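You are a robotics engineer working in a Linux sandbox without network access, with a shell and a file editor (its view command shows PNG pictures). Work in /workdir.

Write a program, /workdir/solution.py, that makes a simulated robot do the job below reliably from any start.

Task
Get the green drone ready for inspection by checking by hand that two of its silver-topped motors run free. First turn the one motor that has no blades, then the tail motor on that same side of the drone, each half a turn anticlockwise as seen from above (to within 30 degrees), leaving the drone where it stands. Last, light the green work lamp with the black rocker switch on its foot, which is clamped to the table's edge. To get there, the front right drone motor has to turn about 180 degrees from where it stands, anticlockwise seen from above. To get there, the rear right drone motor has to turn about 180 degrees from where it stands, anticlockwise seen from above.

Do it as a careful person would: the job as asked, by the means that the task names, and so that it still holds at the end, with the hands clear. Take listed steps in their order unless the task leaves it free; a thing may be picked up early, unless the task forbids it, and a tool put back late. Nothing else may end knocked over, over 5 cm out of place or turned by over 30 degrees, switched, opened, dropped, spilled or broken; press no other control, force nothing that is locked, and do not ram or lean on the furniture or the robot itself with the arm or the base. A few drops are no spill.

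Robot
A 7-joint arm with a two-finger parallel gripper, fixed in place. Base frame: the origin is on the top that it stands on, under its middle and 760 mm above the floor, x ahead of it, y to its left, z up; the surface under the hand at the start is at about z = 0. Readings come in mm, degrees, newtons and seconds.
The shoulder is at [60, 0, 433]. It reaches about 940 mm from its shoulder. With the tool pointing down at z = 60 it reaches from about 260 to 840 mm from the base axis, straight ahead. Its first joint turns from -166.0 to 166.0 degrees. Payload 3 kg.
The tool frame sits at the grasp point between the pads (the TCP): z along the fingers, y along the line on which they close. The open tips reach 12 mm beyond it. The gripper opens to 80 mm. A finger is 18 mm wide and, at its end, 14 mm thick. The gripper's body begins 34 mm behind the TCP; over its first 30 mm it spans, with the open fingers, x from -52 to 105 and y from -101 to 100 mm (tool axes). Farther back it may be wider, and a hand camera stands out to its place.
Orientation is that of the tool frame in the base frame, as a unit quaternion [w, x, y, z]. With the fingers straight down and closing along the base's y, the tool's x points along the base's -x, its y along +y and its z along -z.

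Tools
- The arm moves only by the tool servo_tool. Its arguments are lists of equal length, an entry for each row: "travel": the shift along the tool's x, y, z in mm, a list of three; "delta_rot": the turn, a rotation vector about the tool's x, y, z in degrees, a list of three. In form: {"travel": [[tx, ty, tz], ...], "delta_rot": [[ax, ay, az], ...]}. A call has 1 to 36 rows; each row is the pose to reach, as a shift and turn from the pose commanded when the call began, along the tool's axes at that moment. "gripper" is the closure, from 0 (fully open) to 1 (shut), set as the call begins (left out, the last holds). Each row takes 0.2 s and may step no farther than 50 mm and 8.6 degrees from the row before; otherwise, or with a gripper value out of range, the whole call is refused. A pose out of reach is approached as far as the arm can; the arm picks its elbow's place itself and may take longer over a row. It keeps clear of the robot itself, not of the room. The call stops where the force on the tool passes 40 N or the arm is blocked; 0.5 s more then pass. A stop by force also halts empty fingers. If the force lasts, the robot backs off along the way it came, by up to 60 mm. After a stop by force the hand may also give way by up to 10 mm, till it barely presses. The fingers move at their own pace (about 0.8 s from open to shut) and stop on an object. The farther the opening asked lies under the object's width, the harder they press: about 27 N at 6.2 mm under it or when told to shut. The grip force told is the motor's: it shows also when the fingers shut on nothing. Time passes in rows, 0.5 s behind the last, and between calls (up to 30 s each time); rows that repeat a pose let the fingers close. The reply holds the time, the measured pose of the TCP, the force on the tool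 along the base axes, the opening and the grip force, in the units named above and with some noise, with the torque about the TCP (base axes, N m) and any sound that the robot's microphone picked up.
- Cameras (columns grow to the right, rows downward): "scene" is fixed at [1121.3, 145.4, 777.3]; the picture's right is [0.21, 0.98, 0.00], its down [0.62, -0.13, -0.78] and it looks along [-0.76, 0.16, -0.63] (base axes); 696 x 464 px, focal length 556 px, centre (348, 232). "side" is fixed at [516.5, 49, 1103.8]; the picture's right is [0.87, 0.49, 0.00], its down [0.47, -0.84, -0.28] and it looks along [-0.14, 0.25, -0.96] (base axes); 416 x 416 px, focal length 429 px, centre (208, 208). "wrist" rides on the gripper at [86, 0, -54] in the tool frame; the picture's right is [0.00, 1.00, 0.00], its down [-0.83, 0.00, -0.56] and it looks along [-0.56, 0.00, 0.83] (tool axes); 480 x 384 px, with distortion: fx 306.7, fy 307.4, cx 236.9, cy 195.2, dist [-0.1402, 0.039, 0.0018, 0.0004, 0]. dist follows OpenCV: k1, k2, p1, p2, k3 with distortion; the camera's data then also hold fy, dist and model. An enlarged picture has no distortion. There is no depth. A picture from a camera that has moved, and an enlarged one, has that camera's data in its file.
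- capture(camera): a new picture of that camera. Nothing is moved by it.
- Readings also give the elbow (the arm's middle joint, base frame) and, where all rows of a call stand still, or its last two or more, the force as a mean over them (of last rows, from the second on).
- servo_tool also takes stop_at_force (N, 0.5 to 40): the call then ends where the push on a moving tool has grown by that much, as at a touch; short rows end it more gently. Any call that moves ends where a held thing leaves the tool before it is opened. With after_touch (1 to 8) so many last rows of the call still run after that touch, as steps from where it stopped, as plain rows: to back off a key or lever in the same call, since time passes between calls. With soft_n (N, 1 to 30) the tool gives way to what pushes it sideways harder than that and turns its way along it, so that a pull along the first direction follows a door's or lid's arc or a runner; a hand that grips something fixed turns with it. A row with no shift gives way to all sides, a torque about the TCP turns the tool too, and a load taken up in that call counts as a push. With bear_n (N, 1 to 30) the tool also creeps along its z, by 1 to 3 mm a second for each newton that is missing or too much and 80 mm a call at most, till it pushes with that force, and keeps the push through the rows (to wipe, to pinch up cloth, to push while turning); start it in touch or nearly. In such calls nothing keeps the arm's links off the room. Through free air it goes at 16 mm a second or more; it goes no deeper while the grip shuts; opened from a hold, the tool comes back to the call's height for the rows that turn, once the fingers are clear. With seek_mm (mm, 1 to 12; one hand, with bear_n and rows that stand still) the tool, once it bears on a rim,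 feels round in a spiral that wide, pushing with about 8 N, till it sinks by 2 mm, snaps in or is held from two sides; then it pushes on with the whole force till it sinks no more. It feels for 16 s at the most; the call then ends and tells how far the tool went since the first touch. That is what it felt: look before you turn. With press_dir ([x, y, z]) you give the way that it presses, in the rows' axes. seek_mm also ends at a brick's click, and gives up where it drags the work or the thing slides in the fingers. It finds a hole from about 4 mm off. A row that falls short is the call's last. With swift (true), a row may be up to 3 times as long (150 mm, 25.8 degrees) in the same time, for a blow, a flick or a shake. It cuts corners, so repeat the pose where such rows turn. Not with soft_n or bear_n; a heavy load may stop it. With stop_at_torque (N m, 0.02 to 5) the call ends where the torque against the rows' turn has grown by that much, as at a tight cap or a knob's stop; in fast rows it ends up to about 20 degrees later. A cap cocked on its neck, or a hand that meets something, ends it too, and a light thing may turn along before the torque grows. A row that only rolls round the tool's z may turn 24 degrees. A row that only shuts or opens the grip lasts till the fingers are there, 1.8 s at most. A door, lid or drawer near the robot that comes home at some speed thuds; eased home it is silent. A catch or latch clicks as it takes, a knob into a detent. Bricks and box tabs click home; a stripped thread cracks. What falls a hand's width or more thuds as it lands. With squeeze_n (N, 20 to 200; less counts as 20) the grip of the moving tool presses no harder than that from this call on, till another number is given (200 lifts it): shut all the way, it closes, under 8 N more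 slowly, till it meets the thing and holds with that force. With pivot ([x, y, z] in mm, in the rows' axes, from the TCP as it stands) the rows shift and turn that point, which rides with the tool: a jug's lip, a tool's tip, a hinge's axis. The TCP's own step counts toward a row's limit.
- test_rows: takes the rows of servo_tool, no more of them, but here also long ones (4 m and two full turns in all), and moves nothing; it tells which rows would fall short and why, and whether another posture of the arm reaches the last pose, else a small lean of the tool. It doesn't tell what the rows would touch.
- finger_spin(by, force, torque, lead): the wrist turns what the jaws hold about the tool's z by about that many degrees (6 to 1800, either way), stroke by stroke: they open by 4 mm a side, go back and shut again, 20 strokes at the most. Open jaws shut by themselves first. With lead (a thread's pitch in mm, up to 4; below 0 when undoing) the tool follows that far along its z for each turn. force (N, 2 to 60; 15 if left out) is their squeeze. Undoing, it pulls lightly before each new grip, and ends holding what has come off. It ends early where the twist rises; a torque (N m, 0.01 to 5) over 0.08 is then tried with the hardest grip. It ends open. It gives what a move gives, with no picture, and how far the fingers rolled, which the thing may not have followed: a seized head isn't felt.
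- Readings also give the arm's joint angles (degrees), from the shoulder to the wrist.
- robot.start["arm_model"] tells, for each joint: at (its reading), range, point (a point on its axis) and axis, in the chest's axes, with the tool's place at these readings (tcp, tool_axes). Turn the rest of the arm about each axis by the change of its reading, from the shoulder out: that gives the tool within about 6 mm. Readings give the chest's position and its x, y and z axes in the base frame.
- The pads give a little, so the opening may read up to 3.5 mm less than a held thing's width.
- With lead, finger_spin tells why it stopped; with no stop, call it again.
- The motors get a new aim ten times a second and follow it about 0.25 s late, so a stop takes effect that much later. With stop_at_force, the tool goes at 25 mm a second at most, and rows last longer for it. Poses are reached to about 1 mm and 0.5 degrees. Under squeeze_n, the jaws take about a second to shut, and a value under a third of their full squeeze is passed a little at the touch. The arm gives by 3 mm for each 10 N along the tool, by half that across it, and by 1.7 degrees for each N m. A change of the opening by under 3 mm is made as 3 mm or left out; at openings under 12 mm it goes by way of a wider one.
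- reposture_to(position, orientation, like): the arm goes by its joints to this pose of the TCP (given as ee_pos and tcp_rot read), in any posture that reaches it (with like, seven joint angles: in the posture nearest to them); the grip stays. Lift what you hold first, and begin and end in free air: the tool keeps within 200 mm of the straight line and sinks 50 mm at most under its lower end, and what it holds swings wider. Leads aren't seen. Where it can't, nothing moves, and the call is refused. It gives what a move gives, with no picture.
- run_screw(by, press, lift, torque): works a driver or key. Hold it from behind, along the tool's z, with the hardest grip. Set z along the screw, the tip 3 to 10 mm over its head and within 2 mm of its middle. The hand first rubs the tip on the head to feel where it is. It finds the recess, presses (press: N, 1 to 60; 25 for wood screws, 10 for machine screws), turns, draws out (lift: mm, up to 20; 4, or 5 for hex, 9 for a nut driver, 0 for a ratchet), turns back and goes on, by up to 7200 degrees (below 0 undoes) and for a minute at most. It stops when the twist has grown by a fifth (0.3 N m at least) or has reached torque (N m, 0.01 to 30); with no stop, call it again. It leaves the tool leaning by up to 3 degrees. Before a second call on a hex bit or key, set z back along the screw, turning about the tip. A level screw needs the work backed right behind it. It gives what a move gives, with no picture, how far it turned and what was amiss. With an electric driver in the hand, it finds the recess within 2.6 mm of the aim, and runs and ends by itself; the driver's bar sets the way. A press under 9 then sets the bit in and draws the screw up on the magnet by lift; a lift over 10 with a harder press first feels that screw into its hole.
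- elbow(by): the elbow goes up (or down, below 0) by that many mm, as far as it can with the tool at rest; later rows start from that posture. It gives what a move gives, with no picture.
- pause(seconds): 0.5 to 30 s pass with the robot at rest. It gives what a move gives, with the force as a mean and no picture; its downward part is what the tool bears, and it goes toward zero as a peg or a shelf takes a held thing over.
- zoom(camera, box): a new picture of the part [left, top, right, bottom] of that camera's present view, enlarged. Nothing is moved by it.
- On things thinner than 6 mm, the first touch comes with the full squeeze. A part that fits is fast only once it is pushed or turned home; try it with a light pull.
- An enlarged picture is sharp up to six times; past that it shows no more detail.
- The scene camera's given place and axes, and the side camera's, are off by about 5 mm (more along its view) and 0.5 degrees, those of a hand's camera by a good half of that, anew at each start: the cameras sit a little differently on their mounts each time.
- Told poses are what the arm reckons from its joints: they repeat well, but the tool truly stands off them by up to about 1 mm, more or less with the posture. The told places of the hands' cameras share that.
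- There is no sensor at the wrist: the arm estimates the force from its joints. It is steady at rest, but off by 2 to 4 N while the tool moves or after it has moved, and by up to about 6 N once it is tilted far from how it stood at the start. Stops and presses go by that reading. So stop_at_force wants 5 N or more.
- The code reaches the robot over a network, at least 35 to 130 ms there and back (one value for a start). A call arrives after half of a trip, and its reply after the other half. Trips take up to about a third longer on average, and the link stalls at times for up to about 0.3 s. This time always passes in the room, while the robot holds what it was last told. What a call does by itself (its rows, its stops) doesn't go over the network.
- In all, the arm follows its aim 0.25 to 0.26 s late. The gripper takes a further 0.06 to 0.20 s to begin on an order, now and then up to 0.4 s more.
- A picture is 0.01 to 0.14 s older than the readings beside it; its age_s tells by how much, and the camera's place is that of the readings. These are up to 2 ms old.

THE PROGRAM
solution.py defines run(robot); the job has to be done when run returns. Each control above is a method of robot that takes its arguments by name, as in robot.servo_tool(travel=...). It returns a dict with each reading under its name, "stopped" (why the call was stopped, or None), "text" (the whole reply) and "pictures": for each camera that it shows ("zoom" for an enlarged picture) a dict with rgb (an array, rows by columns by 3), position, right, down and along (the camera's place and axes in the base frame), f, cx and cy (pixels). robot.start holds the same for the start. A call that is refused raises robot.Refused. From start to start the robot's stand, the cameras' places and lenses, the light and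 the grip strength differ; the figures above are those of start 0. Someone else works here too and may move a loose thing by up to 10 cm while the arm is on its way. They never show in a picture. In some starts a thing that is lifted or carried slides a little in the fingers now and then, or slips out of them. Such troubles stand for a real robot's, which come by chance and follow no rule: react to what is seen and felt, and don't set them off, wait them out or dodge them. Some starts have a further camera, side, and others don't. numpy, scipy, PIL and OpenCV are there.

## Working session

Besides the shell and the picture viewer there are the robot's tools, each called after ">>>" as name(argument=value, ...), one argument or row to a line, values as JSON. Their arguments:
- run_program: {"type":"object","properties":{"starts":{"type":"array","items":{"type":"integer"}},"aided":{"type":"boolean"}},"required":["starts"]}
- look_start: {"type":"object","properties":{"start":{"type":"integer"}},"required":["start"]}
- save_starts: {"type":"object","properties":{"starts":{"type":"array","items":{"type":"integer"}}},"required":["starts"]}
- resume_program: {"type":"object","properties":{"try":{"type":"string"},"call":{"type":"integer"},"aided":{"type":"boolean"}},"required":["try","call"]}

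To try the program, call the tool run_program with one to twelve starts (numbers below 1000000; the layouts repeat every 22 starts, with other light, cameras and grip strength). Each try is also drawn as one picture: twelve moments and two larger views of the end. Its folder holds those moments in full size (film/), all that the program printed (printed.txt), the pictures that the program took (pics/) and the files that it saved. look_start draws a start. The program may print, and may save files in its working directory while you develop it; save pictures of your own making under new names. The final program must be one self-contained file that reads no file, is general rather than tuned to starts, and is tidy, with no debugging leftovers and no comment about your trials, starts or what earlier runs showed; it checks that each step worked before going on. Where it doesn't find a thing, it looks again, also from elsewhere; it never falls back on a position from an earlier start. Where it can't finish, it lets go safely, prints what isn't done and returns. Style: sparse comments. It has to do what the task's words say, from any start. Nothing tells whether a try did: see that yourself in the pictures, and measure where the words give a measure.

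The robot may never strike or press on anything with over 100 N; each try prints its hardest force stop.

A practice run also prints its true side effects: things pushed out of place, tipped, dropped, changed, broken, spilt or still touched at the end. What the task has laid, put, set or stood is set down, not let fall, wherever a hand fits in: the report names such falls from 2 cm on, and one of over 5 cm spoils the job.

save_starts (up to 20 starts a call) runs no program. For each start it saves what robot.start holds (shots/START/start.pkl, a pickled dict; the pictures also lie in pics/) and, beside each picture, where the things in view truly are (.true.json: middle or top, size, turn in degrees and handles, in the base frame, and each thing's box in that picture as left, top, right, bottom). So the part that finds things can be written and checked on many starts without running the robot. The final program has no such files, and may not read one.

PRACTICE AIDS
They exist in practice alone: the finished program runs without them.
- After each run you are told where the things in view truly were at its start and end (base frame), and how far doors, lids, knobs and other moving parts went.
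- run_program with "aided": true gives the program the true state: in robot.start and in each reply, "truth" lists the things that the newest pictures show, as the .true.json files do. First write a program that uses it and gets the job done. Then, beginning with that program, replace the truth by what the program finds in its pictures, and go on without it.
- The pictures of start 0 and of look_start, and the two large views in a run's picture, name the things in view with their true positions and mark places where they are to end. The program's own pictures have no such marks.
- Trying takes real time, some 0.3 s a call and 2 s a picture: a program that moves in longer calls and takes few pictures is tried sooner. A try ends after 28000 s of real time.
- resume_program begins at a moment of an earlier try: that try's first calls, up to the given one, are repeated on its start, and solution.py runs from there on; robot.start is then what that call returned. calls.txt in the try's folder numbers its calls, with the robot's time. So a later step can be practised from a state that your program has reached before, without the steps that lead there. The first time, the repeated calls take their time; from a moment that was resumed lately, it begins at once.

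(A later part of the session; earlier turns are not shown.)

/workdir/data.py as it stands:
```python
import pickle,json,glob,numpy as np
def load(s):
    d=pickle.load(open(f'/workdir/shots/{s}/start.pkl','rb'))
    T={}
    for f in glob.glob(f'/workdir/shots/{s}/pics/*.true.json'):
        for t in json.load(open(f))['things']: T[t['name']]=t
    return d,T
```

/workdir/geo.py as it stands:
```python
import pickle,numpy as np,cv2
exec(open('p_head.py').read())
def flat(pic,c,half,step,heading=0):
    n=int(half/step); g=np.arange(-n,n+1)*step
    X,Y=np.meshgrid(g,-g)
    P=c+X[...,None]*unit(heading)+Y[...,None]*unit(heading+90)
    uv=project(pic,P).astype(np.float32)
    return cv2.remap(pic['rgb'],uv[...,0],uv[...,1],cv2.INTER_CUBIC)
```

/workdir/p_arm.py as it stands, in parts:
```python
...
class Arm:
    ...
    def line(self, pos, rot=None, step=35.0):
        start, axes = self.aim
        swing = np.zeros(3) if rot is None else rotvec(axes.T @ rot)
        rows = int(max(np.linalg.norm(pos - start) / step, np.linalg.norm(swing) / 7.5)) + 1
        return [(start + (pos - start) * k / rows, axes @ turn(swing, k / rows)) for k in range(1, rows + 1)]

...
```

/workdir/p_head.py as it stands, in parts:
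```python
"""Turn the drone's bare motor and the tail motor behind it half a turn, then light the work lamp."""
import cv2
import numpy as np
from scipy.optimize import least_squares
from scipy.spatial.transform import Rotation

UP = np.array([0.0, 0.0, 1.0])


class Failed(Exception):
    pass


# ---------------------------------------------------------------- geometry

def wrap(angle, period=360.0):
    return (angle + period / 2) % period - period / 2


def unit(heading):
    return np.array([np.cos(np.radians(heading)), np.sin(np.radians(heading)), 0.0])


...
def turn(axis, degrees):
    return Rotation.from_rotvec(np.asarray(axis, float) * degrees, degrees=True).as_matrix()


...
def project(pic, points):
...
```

View /workdir/v/a.png

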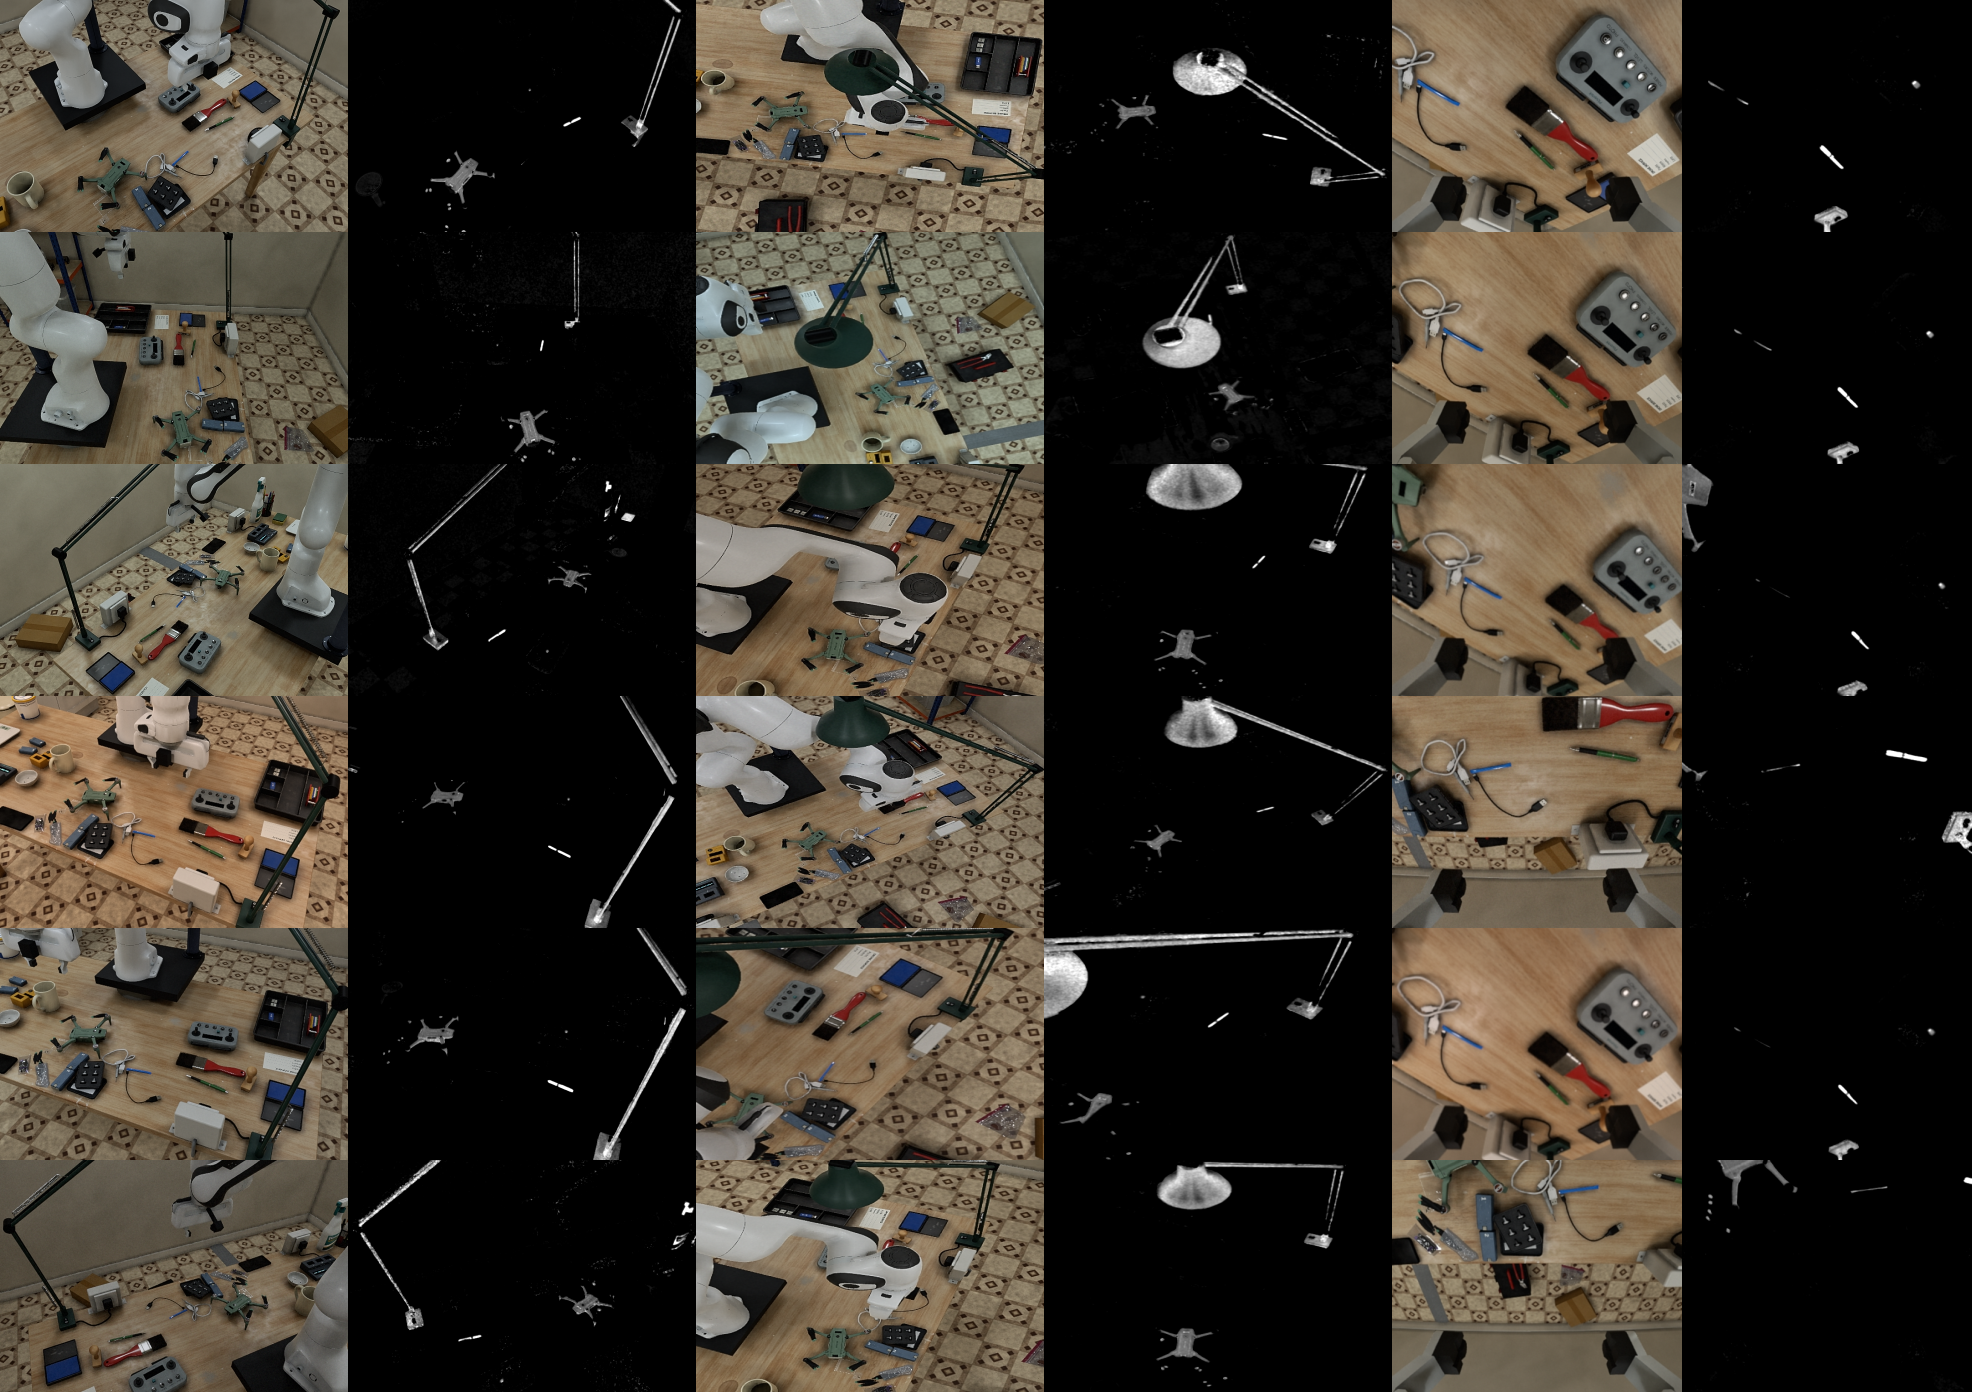

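```bash
cd /workdir && cat > g2.py <<'EOF'
exec(open('geo.py').read())
def flat3(pic,c,A,B,half,step):
    n=int(half/step); g=np.arange(-n,n+1)*step
    X,Y=np.meshgrid(g,-g)
    uv=project(pic,c+X[...,None]*A+Y[...,None]*B).astype(np.float32)
    return cv2.remap(pic['rgb'],uv[...,0],uv[...,1],cv2.INTER_CUBIC)
def grid(im,step,every):
    im=(255*(im/255.)**0.5).astype(np.uint8).copy(); n=im.shape[0]//2
    for k in range(-10,11):
        p=int(round(n+k*every/step)); cv2.line(im,(p,0),(p,2*n),(255,255,0),1); cv2.line(im,(0,p),(2*n,p),(255,255,0),1)
    return im
L=pickle.load(open('runs/011_start27/log.pkl','rb')); D={l['tag']:l for l in L[::-1]}
ims=[]
for tag,t in (('view',10),('view_on',-10),('pre',10)):
    A=np.array([np.cos(np.radians(t)),0,np.sin(np.radians(t))]); N=np.cross(A,[0,1,0])
    ims.append(grid(flat3(D[tag]['pic'],np.array([570,610,26.])+4*N,A,np.array([0,1,0]),18,0.06),0.06,4))
ims.append(grid(flat3(D['fr']['pic'],np.array([445,48,52.]),unit(0),unit(90),18,0.06),0.06,4))
ims.append(grid(flat3(D['rr']['pic'],np.array([482,-70,43.]),unit(-31),unit(59),18,0.06),0.06,4))
ims.append(grid(flat3(D['survey']['pic'],np.array([384,-21,40.]),unit(107.5),unit(197.5),135,0.45),0.45,20))
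cv2.imwrite('v/a.png',np.vstack([np.hstack(ims[:3]),np.hstack(ims[3:])])[...,::-1])
EOF
python3 g2.py
```

```text
(no output)
```

View /workdir/v/a.png

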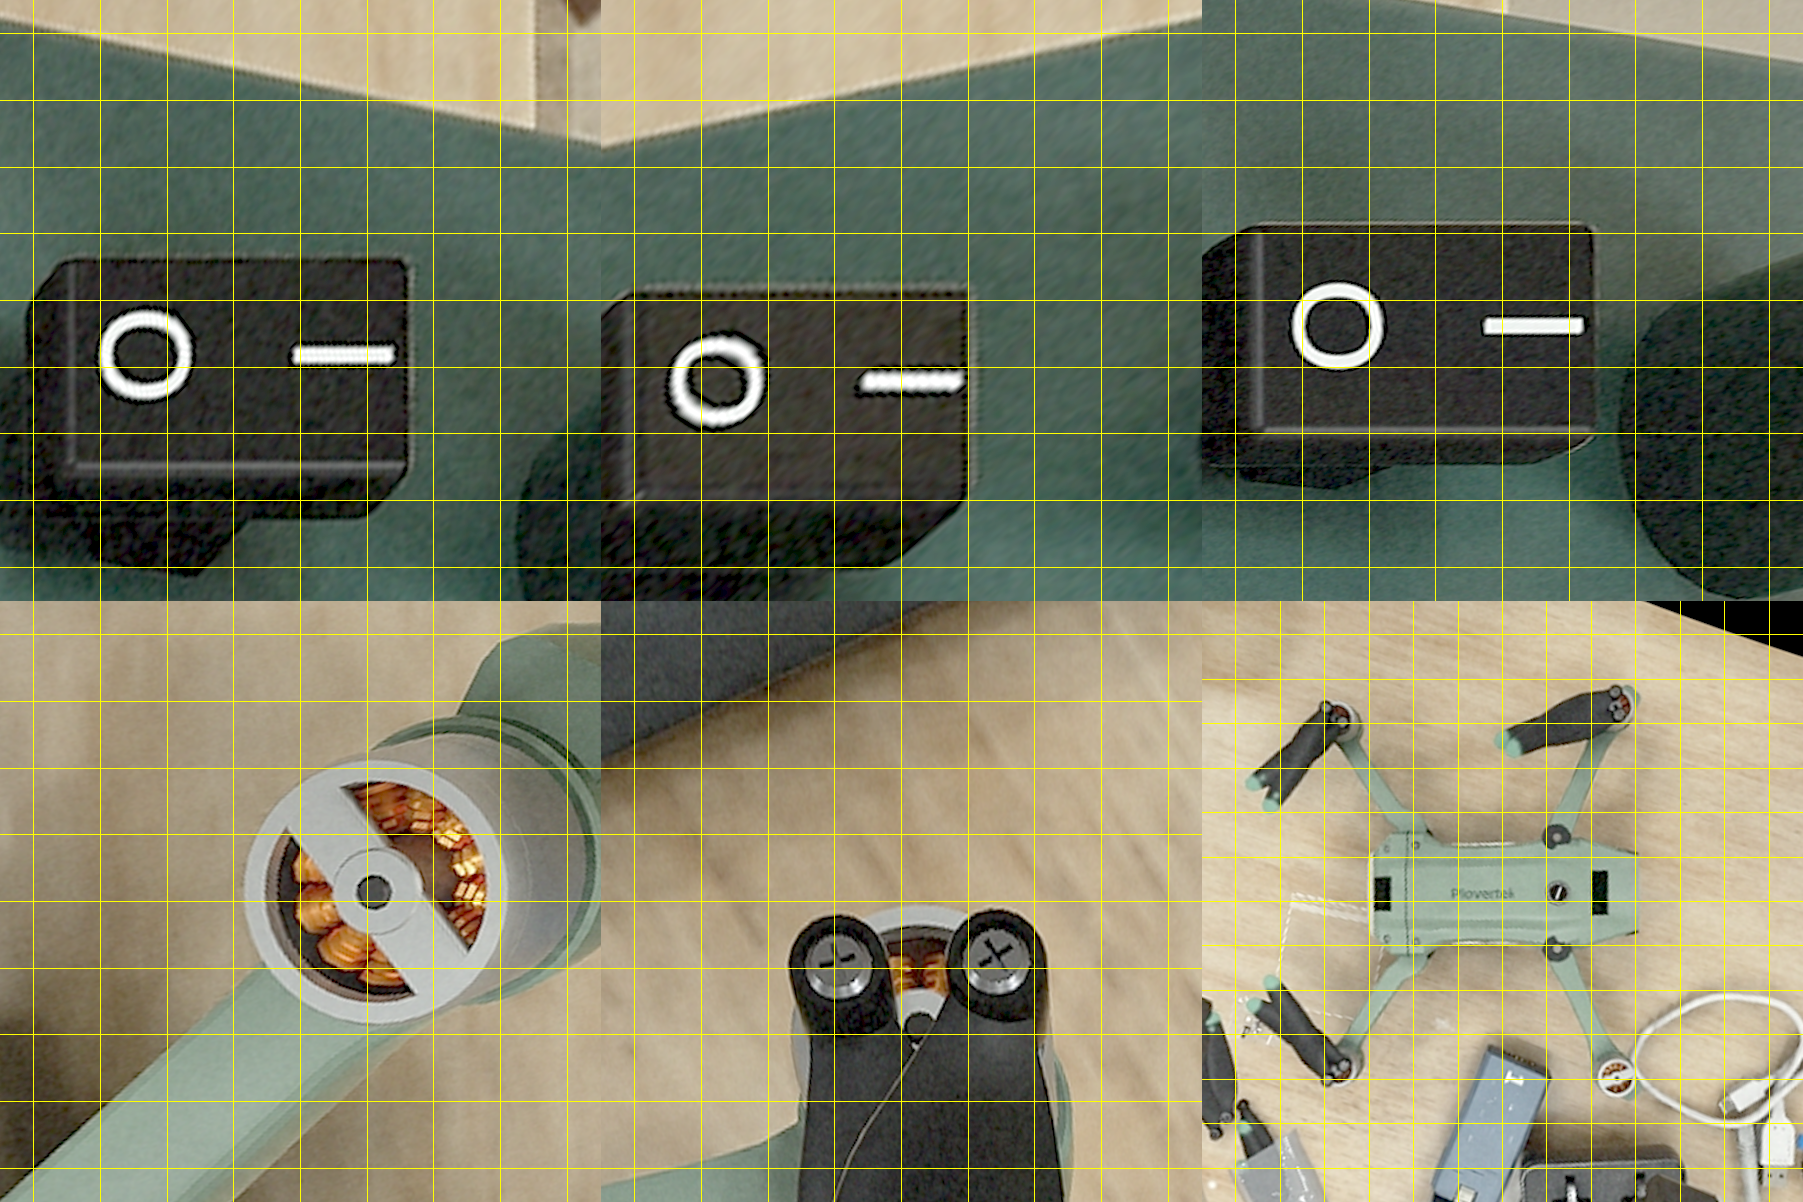

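```bash
cd /workdir && cat > p_see.py <<'EOF'


# ---------------------------------------------------------------- seeing

Sighting = namedtuple("Sighting", "score pos heading")


def greenness(pic):
    r, g, b = np.moveaxis(np.log(cv2.GaussianBlur(pic["rgb"].astype(np.float32), (0, 0), 0.8) + 8), 2, 0)
    tint = g - (r + b) / 2
    return np.clip(np.minimum(tint - np.median(tint), g - r + 0.05) / 0.09 - 0.3, 0, 1)


def dark_greenness(pic):
    light = cv2.GaussianBlur(pic["rgb"].max(2).astype(np.float32), (0, 0), 0.8)
    return greenness(pic) * np.clip(3.5 - 5 * light / np.median(light), 0, 1)


def whiteness(pic):
    return np.sqrt(cv2.GaussianBlur(pic["rgb"].min(2).astype(np.float32), (0, 0), 1.0) / 255)


def within(distance, limit, edge):
    return np.clip((limit - distance) / edge + 0.5, 0, 1)


def strip(a, b, start, end):
    """Distance of the points (a, b) from a line segment."""
    (a0, b0), (da, db) = start, np.subtract(end, start)
    t = np.clip(((a - a0) * da + (b - b0) * db) / (da * da + db * db), 0, 1)
    return np.hypot(a - a0 - t * da, b - b0 - t * db)


# Each pattern gives the expected brightness and its weight at a mm along and b mm across the thing.

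def airframe(a, b):
    b = np.abs(b)
    body = within(np.abs(a), 60, 4) * within(b, 26, 4)
    arms = np.minimum(strip(a, b, (23, 25), FRONT_MOTOR[:2]), strip(a, b, (-44, 25), REAR_MOTOR[:2]))
    return np.maximum(body, within(arms, 5.5, 4)), within(np.hypot(a + 10, b), 110, 4)


def lamp_foot(a, b):
    return within(np.abs(a), 48, 6) * within(np.abs(b), 33, 6), within(np.hypot(a, b), 85, 6)


def bare_bell(a, b):
    r = np.hypot(a, b)
    metal = np.maximum.reduce([1 - within(r, 6.55, 0.4), within(np.abs(b), 2.1, 0.4), within(r, 2.7, 0.4)])
    return metal, within(r, 7.7, 0.3) * (1 - within(r, 1.4, 0.3))


def blade_screws(a, b):
    r = np.hypot(np.abs(a) - 4.8, b)
    return within(r, 1.95, 0.4), within(r, 2.9, 0.3)


def rocker_marks(a, b):
    ring, bar = np.abs(np.hypot(a + 5.9, b) - 2.3), strip(a, b, (3.3, 0), (8.5, 0))
    return within(np.minimum(ring, bar), 0.55, 0.7), within(np.abs(a + 0.3), 9.6, 0.4) * within(np.abs(b), 5.5, 0.4)


def grid(half, step):
    axis = np.arange(-int(half / step), int(half / step) + 1, dtype=np.float32) * step
    return np.meshgrid(axis, axis)


def sample(pic, image, points):
    uv = project(pic, points).astype(np.float32)
    return cv2.remap(image, uv[..., 0], uv[..., 1], cv2.INTER_LINEAR)


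def plan_view(pic, image, centre, half, step):
    """The image laid out on the level plane through centre."""
    x, y = grid(half, step)
    return sample(pic, image, centre + np.dstack([x, y, 0 * x]))


def search(view, centre, step, pattern, size, headings):
    """The place and heading at which a pattern correlates best with a plan view."""
    x, y = grid(size, step)
    best = Sighting(-1.0, centre, 0.0)
    for heading in headings:
        c, s, _ = unit(heading)
        shape, weight = (np.float32(v) for v in pattern(x * c + y * s, y * c - x * s))
        weight /= weight.sum()
        shape -= (shape * weight).sum()
        mean, square, fit = (cv2.filter2D(v, -1, k, borderType=cv2.BORDER_CONSTANT)
                             for v, k in ((view, weight), (view * view, weight), (view, shape * weight)))
        score = fit / np.sqrt((square - mean * mean + CONTRAST ** 2) * (shape * shape * weight).sum())
        row, column = np.unravel_index(score.argmax(), score.shape)
        if score[row, column] > best.score:
            shift = np.array([column - len(view) // 2, row - len(view) // 2, 0]) * step
            best = Sighting(float(score[row, column]), centre + shift, float(heading))
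    return best


def refine(pic, image, guess, pattern, size, tilt=0.0, swing=4.0):
    """Fits a pattern closely; tilt raises its forward end."""
    a, b = grid(size, size / 40)
    shape, weight = pattern(a, b)
    weight = weight / weight.sum()
    shape = shape - (shape * weight).sum()
    local = np.dstack([a * np.cos(np.radians(tilt)), b, a * np.sin(np.radians(tilt))])

    def pose(p):
        return guess.pos + np.array([p[0], p[1], 0]) * size / 20, guess.heading + p[2] * swing

    def misfit(p):
        pos, heading = pose(p)
        seen = sample(pic, image, pos + local @ turn(UP, heading).T)
        spread = (weight * (seen - (weight * seen).sum()) ** 2).sum() + CONTRAST ** 2
        return -(seen * shape * weight).sum() / np.sqrt(spread * (shape * shape * weight).sum())

    fit = minimize(misfit, np.zeros(3), method="Nelder-Mead",
                   options={"initial_simplex": np.vstack([np.zeros(3), np.eye(3)]), "xatol": 0.02})
    return Sighting(-float(fit.fun), *pose(fit.x))


def spot_drone(pic, near, half):
    centre, image = near * [1, 1, 0] + 35 * UP, greenness(pic)
    rough = search(plan_view(pic, image, centre, half, 4), centre, 4, airframe, 120, range(0, 360, 6))
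    return refine(pic, image, rough, airframe, 120)


def spot_foot(pic, near, half):
    centre = near * [1, 1, 0] + 15 * UP
    view = plan_view(pic, dark_greenness(pic), centre, half, 5)
    return search(view, centre, 5, lamp_foot, 90, range(0, 180, 15))


def spot_bare_motor(pic, near):
    image = whiteness(pic)
    rough = search(plan_view(pic, image, near, 28, 0.3), near, 0.3, bare_bell, 8, range(0, 180, 10))
    return refine(pic, image, rough, bare_bell, 8)


def spot_bladed_motor(pic, near):
    """The heading runs along the line of the blade screws, with the blades to its right."""
    image, level = whiteness(pic), near + SCREW_HEIGHT * UP
    rough = search(plan_view(pic, image, level, 28, 0.25), level, 0.25, blade_screws, 8, range(0, 180, 6))
    score, pos, heading = refine(pic, image, rough, blade_screws, 8)
    a, b = grid(6, 0.5)
    light = pic["rgb"].max(2).astype(np.float32)
    left, right = (np.median(sample(pic, light, pos + np.dstack([a, b + 13 * side, 0 * a - 2]) @ turn(UP, heading).T))
                   for side in (1, -1))
    return Sighting(score, pos - SCREW_HEIGHT * UP, heading + 180 * (left < right))


def spot_rocker(pic, near, half):
    """The heading runs from the O to the I."""
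    image, centre = whiteness(pic), near * [1, 1, 0] + ROCKER_HEIGHT * UP
    rough = search(plan_view(pic, image, centre, half, 0.5), centre, 0.5, rocker_marks, 12, range(0, 360, 6))
    return refine(pic, image, rough, rocker_marks, 12, ROCKER_TILT)
EOF
python3 - <<'EOF'
s=open('/workdir/p_head.py').read()
s=s.replace("import cv2\n","from collections import namedtuple\n\nimport cv2\n").replace("import least_squares","import least_squares, minimize")
s=s.replace("UP = np.array([0.0, 0.0, 1.0])\n","""UP = np.array([0.0, 0.0, 1.0])

# Sizes of the things in mm. Motor tops are given forward of, aside from and above the drone's footprint centre.
FRONT_MOTOR = (47.5, 79.7, 52.0)
REAR_MOTOR = (-76.0, 79.1, 38.0)
SCREW_HEIGHT = 4.7
ROCKER_HEIGHT = 30.0
ROCKER_TILT = 10.0
CONTRAST = 0.04
""")
open('/workdir/p_head.py','w').write(s)
EOF
cat > s1.py <<'EOF'
exec(open('p_head.py').read()); exec(open('p_see.py').read())
from data import load
import time
np.set_printoptions(precision=0,suppress=True)
for s in range(40):
    d,T=load(s); fr=np.array(T['front right drone motor']['pivot']); D=fr+[-61,-69,0]; F=np.array(T['work lamp switch']['centre'])+[25,0,0]
    out=f'{s:2d}'; t=time.time()
    for cam in ('scene','side','wrist'):
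        p=d['pictures'].get(cam)
        if not p: out+=' '*40; continue
        a=spot_drone(p,np.array([300,0,0.]),600); b=spot_foot(p,np.array([200,0,0.]),800)
        out+=' | %s D %.2f %4.0f %4.0f F %.2f %4.0f'%(cam[:2],a.score,np.hypot(*(a.pos-D)[:2]),wrap(a.heading-107.5),b.score,np.hypot(*(b.pos-F)[:2]))
    print(out,'%.1f'%(time.time()-t))
EOF
python3 s1.py
```

```text
 0 | sc D 0.85   18    3 F 0.68   11 | si D 0.63    3    1 F 0.84    7 | wr D 0.84    3   -0 F 0.27  640 4.9
 1 | sc D 0.86    1    2 F 0.73    7 | si D 0.87   11    1 F 0.77   11 | wr D 0.64  658   84 F 0.85    7 5.0
 2 | sc D 0.87    6    1 F 0.74 1158 | si D 0.88    2    0 F 0.87    0 | wr D 0.53   55  -83 F 0.85    7 4.4
 3 | sc D 0.86   13    2 F 0.77    7 | si D 0.87   11    1 F 0.57   22 | wr D 0.37   71  -74 F 0.85    5 4.6
 4 | sc D 0.80    4   -1 F 0.66   10 | si D 0.79    4   -0 F 0.76    5 | wr D 0.42   34  -14 F 0.17  708 4.4
 5 | sc D 0.75    5    1 F 0.67    5 | si D 0.88    6   -1 F 0.77    7 | wr D 0.35   43  -18 F 0.18  686 4.3
 6 | sc D 0.85    9    2 F 0.61   10 | si D 0.81    4   -1 F 0.83    0 | wr D 0.69    2   -0 F 0.19  682 4.3
 7 | sc D 0.86   11    1 F 0.60   25 | si D 0.88    9    1 F 0.80    7 | wr D 0.62  657   91 F 0.80    7 4.5
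 8 | sc D 0.83    9    3 F 0.67    5 | si D 0.87    3    1 F 0.84    7 | wr D 0.58  619  -84 F 0.73   20 4.3
 9 | sc D 0.87   15    1 F 0.48   35 | si D 0.82    6    0 F 0.77    5 | wr D 0.33   43  -20 F 0.14  697 4.6
10 | sc D 0.78   23    5 F 0.74   10 | si D 0.84    5   -1 F 0.84    7 | wr D 0.30  107 -172 F 0.15  732 4.5
11 | sc D 0.86   16    2 F 0.55   41 | si D 0.61  648  -96 F 0.79    7 | wr D 0.87    5   -0 F 0.27  251 4.4
12 | sc D 0.79   11   -2 F 0.81    7 | si D 0.88   12    0 F 0.85   16 | wr D 0.47   16  173 F 0.22  712 4.4
13 | sc D 0.84    9    2 F 0.77   15 | si D 0.86    2    1 F 0.74    0 | wr D 0.82    4   -1 F 0.25  255 4.3
14 | sc D 0.78   16   -1 F 0.83   16 | si D 0.57    7    1 F 0.79   10 | wr D 0.61  652  -96 F 0.86    5 4.3
15 | sc D 0.79   11   -1 F 0.92 1374 | si D 0.86    3   -0 F 0.83    0 | wr D 0.53    4    0 F 0.19  703 4.4
16 | sc D 0.80   11    0 F 0.70   10 | si D 0.86   13    1 F 0.77    7 | wr D 0.26  112 -173 F 0.17  733 4.4
17 | sc D 0.84   22    2 F 0.77   11 | si D 0.88    9    1 F 0.85   11 | wr D 0.68  650 -105 F 0.83    5 4.6
18 | sc D 0.85    3    1 F 0.76   10 | si D 0.81    2    1 F 0.78    5 | wr D 0.81    2    1 F 0.34   25 4.4
19 | sc D 0.83    2   -0 F 0.67   16 | si D 0.87    3    0 F 0.83    5 | wr D 0.68  652 -106 F 0.82    5 4.5
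20 | sc D 0.81    7    1 F 0.47   15 | si D 0.83    5    0 F 0.78   10 | wr D 0.68  654 -108 F 0.81    5 4.7
21 | sc D 0.76   13   -1 F 0.76   10 | si D 0.73    8    1 F 0.77    7 | wr D 0.52   33  -15 F 0.17  697 4.6
22 | sc D 0.78   10   -1 F 0.83 1417 | si D 0.85    1    0 F 0.84    7 | wr D 0.28  110 -168 F 0.15  711 4.5
23 | sc D 0.85    7    2 F 0.62    5 | si D 0.87    2    1 F 0.79    5 | wr D 0.64  644   82 F 0.88    5 4.7
24 | sc D 0.84   11    2 F 0.65   11 | si D 0.84    4    0 F 0.81    5 | wr D 0.67  650 -106 F 0.81   10 5.0
25 | sc D 0.80    6   -2 F 0.61   34 | si D 0.86    8    1 F 0.82   16 | wr D 0.28  458  -13 F 0.78    0 4.9
26 | sc D 0.78    5    3 F 0.73    5 | si D 0.87   10    1 F 0.77    7 | wr D 0.67  654 -108 F 0.83    5 4.9
27 | sc D 0.84    9    1 F 0.66   28 | si D 0.83    8   -0 F 0.80   11 | wr D 0.46  639   68 F 0.57   11 5.0
28 | sc D 0.82    5    2 F 0.74    7 | si D 0.88   10    1 F 0.76    7 | wr D 0.25  427  -46 F 0.81    0 4.6
29 | sc D 0.84   13    2 F 0.72   16 | si D 0.88   12    1 F 0.76   15 | wr D 0.68    2   -1 F 0.19  596 4.5
30 | sc D 0.79   11   -0 F 0.88 1373 | si D 0.62  657  -94 F 0.85    7 | wr D 0.43   36  -16 F 0.17  515 4.7
31 | sc D 0.82    2   -1 F 0.84   10 | si D 0.85    6    0 F 0.78    7 | wr D 0.45   32  -15 F 0.18  707 4.8
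32 | sc D 0.81   16    3 F 0.68   11 | si D 0.89    6    0 F 0.84   11 | wr D 0.67  656 -108 F 0.78    5 4.9
33 | sc D 0.87    3    1 F 0.63   11 | si D 0.87    7    0 F 0.68    7 | wr D 0.65  650 -101 F 0.87    5 5.2
34 | sc D 0.83    9    2 F 0.74   27 | si D 0.87    5    1 F 0.82    5 | wr D 0.31  105 -166 F 0.81    5 5.3
35 | sc D 0.81   13    3 F 0.63   11 | si D 0.75    6    0 F 0.80    5 | wr D 0.65  651   79 F 0.86    5 5.1
36 | sc D 0.82    9    3 F 0.74   30 | si D 0.50  786  106 F 0.73   14 | wr D 0.66    5    1 F 0.23  709 5.3
37 | sc D 0.74    4   -1 F 0.63    7 | si D 0.56    3    1 F 0.79    0 | wr D 0.63    4    1 F 0.19  708 5.4
38 | sc D 0.85    3    1 F 0.69   11 | si D 0.87   10    1 F 0.79   11 | wr D 0.68  653   73 F 0.86    7 6.7
39 | sc D 0.80   13    3 F 0.70   10 | si D 0.63    3    1 F 0.77    5 | wr D 0.42   37  -14 F 0.20  671 5.4
```

```bash
cd /workdir && cat > s2.py <<'EOF'
exec(open('p_head.py').read()); exec(open('p_see.py').read())
import pickle,glob,time
from data import load
np.set_printoptions(precision=1,suppress=True)
for f in sorted(glob.glob('runs/01[01]_start*/log.pkl')):
    L=pickle.load(open(f,'rb')); s=int(f.split('start')[1].split('/')[0]); T0=load(s)[1]; print('---',s)
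    corr=np.zeros(3); frs=[]; o={'fr':'','rr':'','sw':'','x':''}
    sw=np.array(T0['work lamp switch']['centre'])
    for l in L:
        T={t['name']:t for t in l['truth']}; p=dict(l['pic']); tag=l['tag']
        if tag not in('foot',): p['position']=p['position']+l['rot']@corr
        if tag=='survey':
            D=np.array(T0['front right drone motor']['pivot'])+[-61,-69,0]; a=spot_drone(p,D,200); print('survey %.2f'%a.score,(a.pos-D)[:2],'%.1f'%wrap(a.heading-107.5))
        if tag=='fr':
            t=T['front right drone motor']; a=spot_bare_motor(p,np.array(t['pivot'])+[4,-5,0]); frs.append((a,l['rot']))
            o['fr']+=' | %.2f %s %.1f'%(a.score,(a.pos-t['pivot'])[:2],wrap(a.heading-t['now']+52,180))
            o['x']+=' %.2f'%spot_bladed_motor(p,np.array(t['pivot'])).score
            if len(frs)==3: corr=frs[0][1].T@((frs[2][0].pos-frs[0][0].pos)/2); o['fr']+=' corr %s'%corr
        if tag=='rr':
            t=T['rear right drone motor']; a=spot_bladed_motor(p,np.array(t['pivot'])+[4,-5,0])
            o['rr']+=' | %.2f %s %.1f'%(a.score,(a.pos-t['pivot'])[:2],wrap(a.heading-t['now']+31))
            o['x']+=' b%.2f'%spot_bare_motor(p,np.array(t['pivot'])).score
        if tag in('foot','way','view','view_on'):
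            a=spot_rocker(p,sw+[20,10,0],60)
            o['sw']+=' | %s %.2f %s %.1f'%(tag,a.score,(a.pos-sw)[:2],wrap(a.heading))
            if tag=='view': v=a
            if tag[:4]=='view':
                g=v._replace(pos=v.pos+1.4*unit(v.heading)) ; b=refine(p,whiteness(p),g,rocker_marks,12,-10); c=refine(p,whiteness(p),v,rocker_marks,12,10)
                o['sw']+=' on %.2f %.0f off %.2f %.0f'%(b.score,wrap(b.heading),c.score,wrap(c.heading))
    for k in o: print(k,o[k])
EOF
python3 s2.py
```

```text
--- 1
survey 0.87 [2.3 0.8] -0.4
fr  | 0.88 [-3.7 -0.6] -0.8 | 0.90 [-1.2  4.8] -0.9 | 0.87 [4.3 2.1] -0.7 corr [ 4.2 -0.5  0. ] | 0.87 [-0.4  0.2] -1.0 | 0.90 [-0.2  0.2] -0.5
rr  | 0.72 [0.7 0.6] 1.5 | 0.77 [-0.9  0.7] 1.8 | 0.76 [-0.8  0.6] -3.3 | 0.70 [-1.  -0.1] -4.2 | 0.73 [-3.3 -1.1] -35.5 | 0.76 [-0.8  0. ] -3.7
sw  | foot 0.91 [-9.6  0.4] 0.2 | way 0.86 [2.7 3.5] -0.2 | view 0.93 [1.4 1.7] -0.3 on 0.50 19 off 0.93 -0 | view_on 0.64 [4.1 1.4] -29.7 on 0.90 -0 off 0.31 -8
x  0.48 0.60 0.50 0.49 0.50 b0.39 b0.43 b0.51 b0.46 b0.46 b0.48
--- 14
survey 0.86 [-4.2  0.2] -0.1
fr  | 0.91 [ 3.4 -0.4] -0.3 | 0.95 [ 0.8 -3.3] -0.3 | 0.93 [-2.1 -0.9] -0.1 corr [-2.7 -0.7 -0. ] | 0.92 [ 0.2 -1.3] -0.3 | 0.93 [ 0.5 -1.5] -0.4
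rr  | 0.78 [ 1.3 -0.8] 2.1 | 0.83 [ 0.6 -0.4] 1.5 | 0.81 [ 0.3 -0.7] -3.0 | 0.75 [-0.6 -1.5] -3.0 | 0.75 [-0.4 -1.4] -3.1 | 0.83 [-0.4 -1. ] -2.8
sw  | foot 0.95 [-11.2   6.4] 0.4 | way 0.85 [-0.5 -0.3] 0.2 | view 0.94 [ 0.1 -0.3] 0.1 on 0.50 19 off 0.94 0 | view_on 0.65 [3.4 0. ] -27.6 on 0.90 -0 off 0.30 -6
x  0.48 0.64 0.56 0.50 0.50 b0.21 b0.44 b0.49 b0.47 b0.46 b0.47
--- 19
survey 0.86 [-1.7  0.2] 0.2
fr  | 0.94 [ 0.2 -0.6] 0.0 | 0.97 [-0.8 -1.4] -0.4 | 0.95 [-1.5  0.2] -0.1 corr [-0.7 -0.7 -0. ] | 0.95 [-0.7 -0.2] -0.4 | 0.96 [-1.  -0.8] -0.5
rr  | 0.82 [-0.1 -0.7] 1.6 | 0.85 [-0.6 -0.5] 3.6 | 0.88 [-1.3 -0.1] -1.2 | 0.81 [-1.9 -1.6] -2.7 | 0.84 [-1.7 -1.5] -2.6 | 0.86 [-2.  -1.3] -2.8
sw  | foot 0.78 [0.1 0.3] -0.3 | way 0.88 [-1.3 -0.4] 0.2 | view 0.96 [-1.  -0.2] 0.2 on 0.51 19 off 0.96 0 | view_on 0.62 [ 2.1 -0.2] -27.5 on 0.93 0 off 0.29 -6
x  0.45 0.64 0.55 0.50 0.51 b0.23 b0.40 b0.53 b0.46 b0.47 b0.46
--- 2
survey 0.88 [4.5 2. ] -0.0
fr  | 0.82 [-3.7 -3.4] -0.4 | 0.84 [-2.4  4.7] -0.7 | 0.80 [6.  4.2] -0.2 corr [ 5.8 -1.9  0. ] | 0.82 [ 1.6 -0.3] -0.6 | 0.83 [1.1 0.2] -1.0
rr  | 0.64 [1.5 0.3] 1.2 | 0.71 [1.5 0.2] 2.3 | 0.67 [ 1.2 -0.1] -3.2 | 0.61 [ 0.7 -0.4] -2.6 | 0.61 [-1.6 -0.9] -32.0 | 0.67 [0.8 0.1] -2.0
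sw  | foot 0.90 [ 0.6 -3.6] 0.1 | way 0.87 [2.2 1.7] -0.0 | view 0.93 [ 0.6 -0.2] -0.1 on 0.49 20 off 0.93 -0 | view_on 0.64 [ 3.7 -0.3] -29.8 on 0.90 -0 off 0.31 -8
x  0.47 0.62 0.49 0.49 0.49 b0.24 b0.43 b0.51 b0.48 b0.46 b0.49
--- 22
survey 0.86 [ 2.6 -0.5] 0.1
fr  | 0.93 [-0.8 -0.8] -0.3 | 0.97 [0.2 2.6] -0.6 | 0.94 [3.8 1.3] -0.2 corr [2.6 0.1 0. ] | 0.92 [ 1.4 -0. ] -0.4 | 0.94 [ 0.9 -0.1] -0.4
rr  | 0.81 [ 1.8 -0.2] 2.4 | 0.83 [1.5 0.4] 3.2 | 0.87 [1.1 0.5] -2.2 | 0.79 [ 0.5 -0.3] -3.4 | 0.73 [ 0.6 -0.2] -3.1 | 0.87 [ 0.3 -0.1] -3.0
sw  | foot 0.93 [ 3.6 -1.7] -0.0 | way 0.81 [1.8 0.2] 0.0 | view 0.92 [ 1.2 -0.2] -0.1 on 0.50 20 off 0.92 -0 | view_on 0.63 [ 3.9 -0.3] -29.2 on 0.87 -0 off 0.29 -8
x  0.50 0.62 0.50 0.48 0.48 b0.17 b0.41 b0.55 b0.46 b0.49 b0.48
--- 27
survey 0.87 [-4.2  0.5] 0.3
fr  | 0.94 [4.6 0.6] -0.0 | 0.97 [ 1.5 -3.7] -0.4 | 0.96 [-3.5 -1.1] -0.2 corr [-4.1 -0.5  0. ] | 0.95 [ 0.1 -0.3] -0.3 | 0.96 [ 0.1 -0.4] -0.1
rr  | 0.84 [ 0.9 -0. ] 1.8 | 0.83 [-0.2 -0.3] 3.2 | 0.88 [-0.5 -0.1] -1.3 | 0.80 [ 0.5 -1.1] -3.2 | 0.82 [ 0.5 -1.2] -4.0 | 0.85 [ 0.3 -1.1] -2.4
sw  | foot 0.84 [-11.7   7.5] 0.4 | way 0.92 [-1.  -0.4] 0.0 | view 0.97 [-0.2 -0.1] -0.0 on 0.51 18 off 0.97 0 | view_on 0.62 [ 2.4 -0.4] -26.6 on 0.95 0 off 0.30 -4
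x  0.49 0.65 0.55 0.50 0.52 b0.38 b0.40 b0.52 b0.53 b0.56 b0.56
--- 39
survey 0.85 [1.2 0.6] 0.1
fr  | 0.90 [-4.1 -2.2] 0.1 | 0.95 [-2.7  3.5] -0.2 | 0.92 [3.4 2.1] -0.1 corr [ 4.3 -0.8  0. ] | 0.89 [-0.4 -1. ] 0.1 | 0.92 [-0.9 -0.4] -0.2
rr  | 0.76 [-0.4 -1.1] 2.3 | 0.79 [-1.8 -0.6] 2.9 | 0.82 [-1.4 -0.3] -2.4 | 0.75 [-1.2 -1. ] -2.5 | 0.74 [-1.3 -1.1] -2.2 | 0.83 [-1.  -0.8] -1.7
sw  | foot 0.90 [10.8 -5.4] -0.7 | way 0.78 [-1.9 -0.4] 0.4 | view 0.91 [-2.2 -1.4] 0.3 on 0.49 20 off 0.91 0 | view_on 0.63 [ 1.9 -0.9] -29.0 on 0.85 0 off 0.63 -29
x  0.47 0.62 0.50 0.49 0.48 b0.19 b0.42 b0.54 b0.45 b0.49 b0.49
--- 8
survey 0.84 [-1.  -1.1] -0.1
fr  | 0.92 [0.3 1.5] 0.0 | 0.95 [ 1.8 -0.4] -0.4 | 0.93 [-0.1 -1.9] -0.1 corr [-0.7  1.5 -0. ] | 0.93 [-0.1 -0.4] -0.8 | 0.94 [-0.  -0.5] -0.4
rr  | 0.79 [ 0.6 -0.3] 1.7 | 0.81 [ 0.4 -0.1] 1.6 | 0.84 [-0.7 -0.2] -3.2 | 0.81 [-0.5 -0.9] -3.2 | 0.85 [-0.2 -1.1] -2.9 | 0.80 [-0.6 -0.9] -3.2
sw  | foot 0.94 [-1.6  2.2] -0.2 | way 0.89 [-1.5 -0.5] 0.1 | view 0.96 [-0.4  0.1] 0.1 on 0.51 19 off 0.96 0 | view_on 0.59 [ 2.4 -0.2] -27.7 on 0.93 0 off 0.28 -5
x  0.49 0.64 0.55 0.51 0.50 b0.22 b0.41 b0.49 b0.46 b0.45 b0.45
```

```bash
cd /workdir && cat > s3.py <<'EOF'
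exec(open('p_head.py').read()); exec(open('p_see.py').read())
import pickle,glob,sys
np.set_printoptions(precision=2,suppress=True,linewidth=200)
RR=[];FR=[]
for f in sorted(glob.glob('runs/01[01]_start*/log.pkl')):
    for l in pickle.load(open(f,'rb')):
        T={t['name']:t for t in l['truth']}
        if l['tag']=='rr': RR.append((l['pic'],T['rear right drone motor']))
        if l['tag']=='fr': FR.append((l['pic'],T['front right drone motor']))
def test(name):
    r=[(lambda a:(a.score,wrap(a.heading-t['now']+31)))(spot_bladed_motor(p,np.array(t['pivot'])+[3,-2,0])) for p,t in RR]; r=np.array(r)
    f=[spot_bladed_motor(p,np.array(t['pivot'])).score for p,t in FR[::2]]
    print(name,'true min %.2f med %.2f'%(r[:,0].min(),np.median(r[:,0])),'bad',(abs(r[:,1])>8).sum(),'maxerr %.1f'%abs(r[:,1]).max(),'false max %.2f'%max(f))
test('base')
w0=whiteness
def bs(a,b):
    r=np.hypot(np.abs(a)-4.8,b); return within(r,1.95,0.4), within(r,2.9,0.3)*(1-0.8*within(r,1.1,0.4))
b0=blade_screws; blade_screws=bs; test('hollow'); blade_screws=b0
def mk(mm,cap):
    def w(pic):
        k=int(mm*pic['f']/135)|1
        im=cv2.morphologyEx(w0(pic),cv2.MORPH_CLOSE,cv2.getStructuringElement(cv2.MORPH_ELLIPSE,(k,k)))
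        return np.minimum(im,cap*np.median(im))
    return w
for mm,cap in ((0.6,9),(0.9,9),(0.01,1.0),(0.6,1.0),(0.9,1.0),(0.9,0.9),(1.1,1.0)):
    whiteness=mk(mm,cap); test(f'close {mm} cap {cap}')
EOF
python3 s3.py
```

```text
base true min 0.61 med 0.80 bad 2 maxerr 39.4 false max 0.65
hollow true min 0.60 med 0.81 bad 1 maxerr 67.3 false max 0.59
close 0.6 cap 9 true min 0.63 med 0.82 bad 0 maxerr 4.4 false max 0.65
close 0.9 cap 9 true min 0.64 med 0.81 bad 0 maxerr 4.4 false max 0.65
close 0.01 cap 1.0 true min 0.61 med 0.82 bad 0 maxerr 4.1 false max 0.50
close 0.6 cap 1.0 true min 0.55 med 0.84 bad 0 maxerr 4.2 false max 0.51
close 0.9 cap 1.0 true min 0.55 med 0.83 bad 1 maxerr 10.2 false max 0.51
close 0.9 cap 0.9 true min 0.49 med 0.82 bad 0 maxerr 4.1 false max 0.50
close 1.1 cap 1.0 true min 0.55 med 0.74 bad 1 maxerr 10.1 false max 0.50
```

```bash
cd /workdir && cat > s4.py <<'EOF'
src=open('s3.py').read(); exec(src[:src.index("test('base')")])
ims=[]
for p,t in RR[::2][:24]:
    a=spot_bladed_motor(p,np.array(t['pivot'])); im=plan_view(p,p['rgb'],a.pos+4.7*UP,12,0.1)
    im=(255*(im/255.)**0.5).astype(np.uint8).copy(); cv2.putText(im,'%.2f'%a.score,(3,20),0,0.7,(255,255,0),2); ims.append(im)
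cv2.imwrite('v/a.png',np.vstack([np.hstack(ims[k:k+8]) for k in range(0,24,8)])[...,::-1])
def mk(sig,eps,cap,ch):
    def w(pic):
        g=pic['rgb'].min(2) if ch==0 else pic['rgb'].mean(2)
        im=np.log(cv2.GaussianBlur(g.astype(np.float32),(0,0),sig)+eps)/5
        return np.minimum(im,np.median(im)+cap)
    return w
for a in ((1,8,0,0),(2,8,0,0),(2,4,0,0),(2,8,.05,0),(2,8,-.05,0),(2,8,0,1),(2,8,-.1,1),(3,8,0,0)):
    whiteness=mk(*a); test(str(a))
EOF
python3 s4.py
```

```text
(1, 8, 0, 0) true min 0.58 med 0.81 bad 0 maxerr 4.0 false max 0.48
(2, 8, 0, 0) true min 0.56 med 0.80 bad 0 maxerr 4.1 false max 0.47
(2, 4, 0, 0) true min 0.56 med 0.81 bad 0 maxerr 4.1 false max 0.50
(2, 8, 0.05, 0) true min 0.64 med 0.81 bad 0 maxerr 4.1 false max 0.53
(2, 8, -0.05, 0) true min 0.50 med 0.78 bad 0 maxerr 4.0 false max 0.47
(2, 8, 0, 1) true min 0.64 med 0.80 bad 0 maxerr 4.3 false max 0.49
(2, 8, -0.1, 1) true min 0.49 med 0.78 bad 0 maxerr 4.0 false max 0.46
(3, 8, 0, 0) true min 0.55 med 0.77 bad 0 maxerr 4.1 false max 0.46
```

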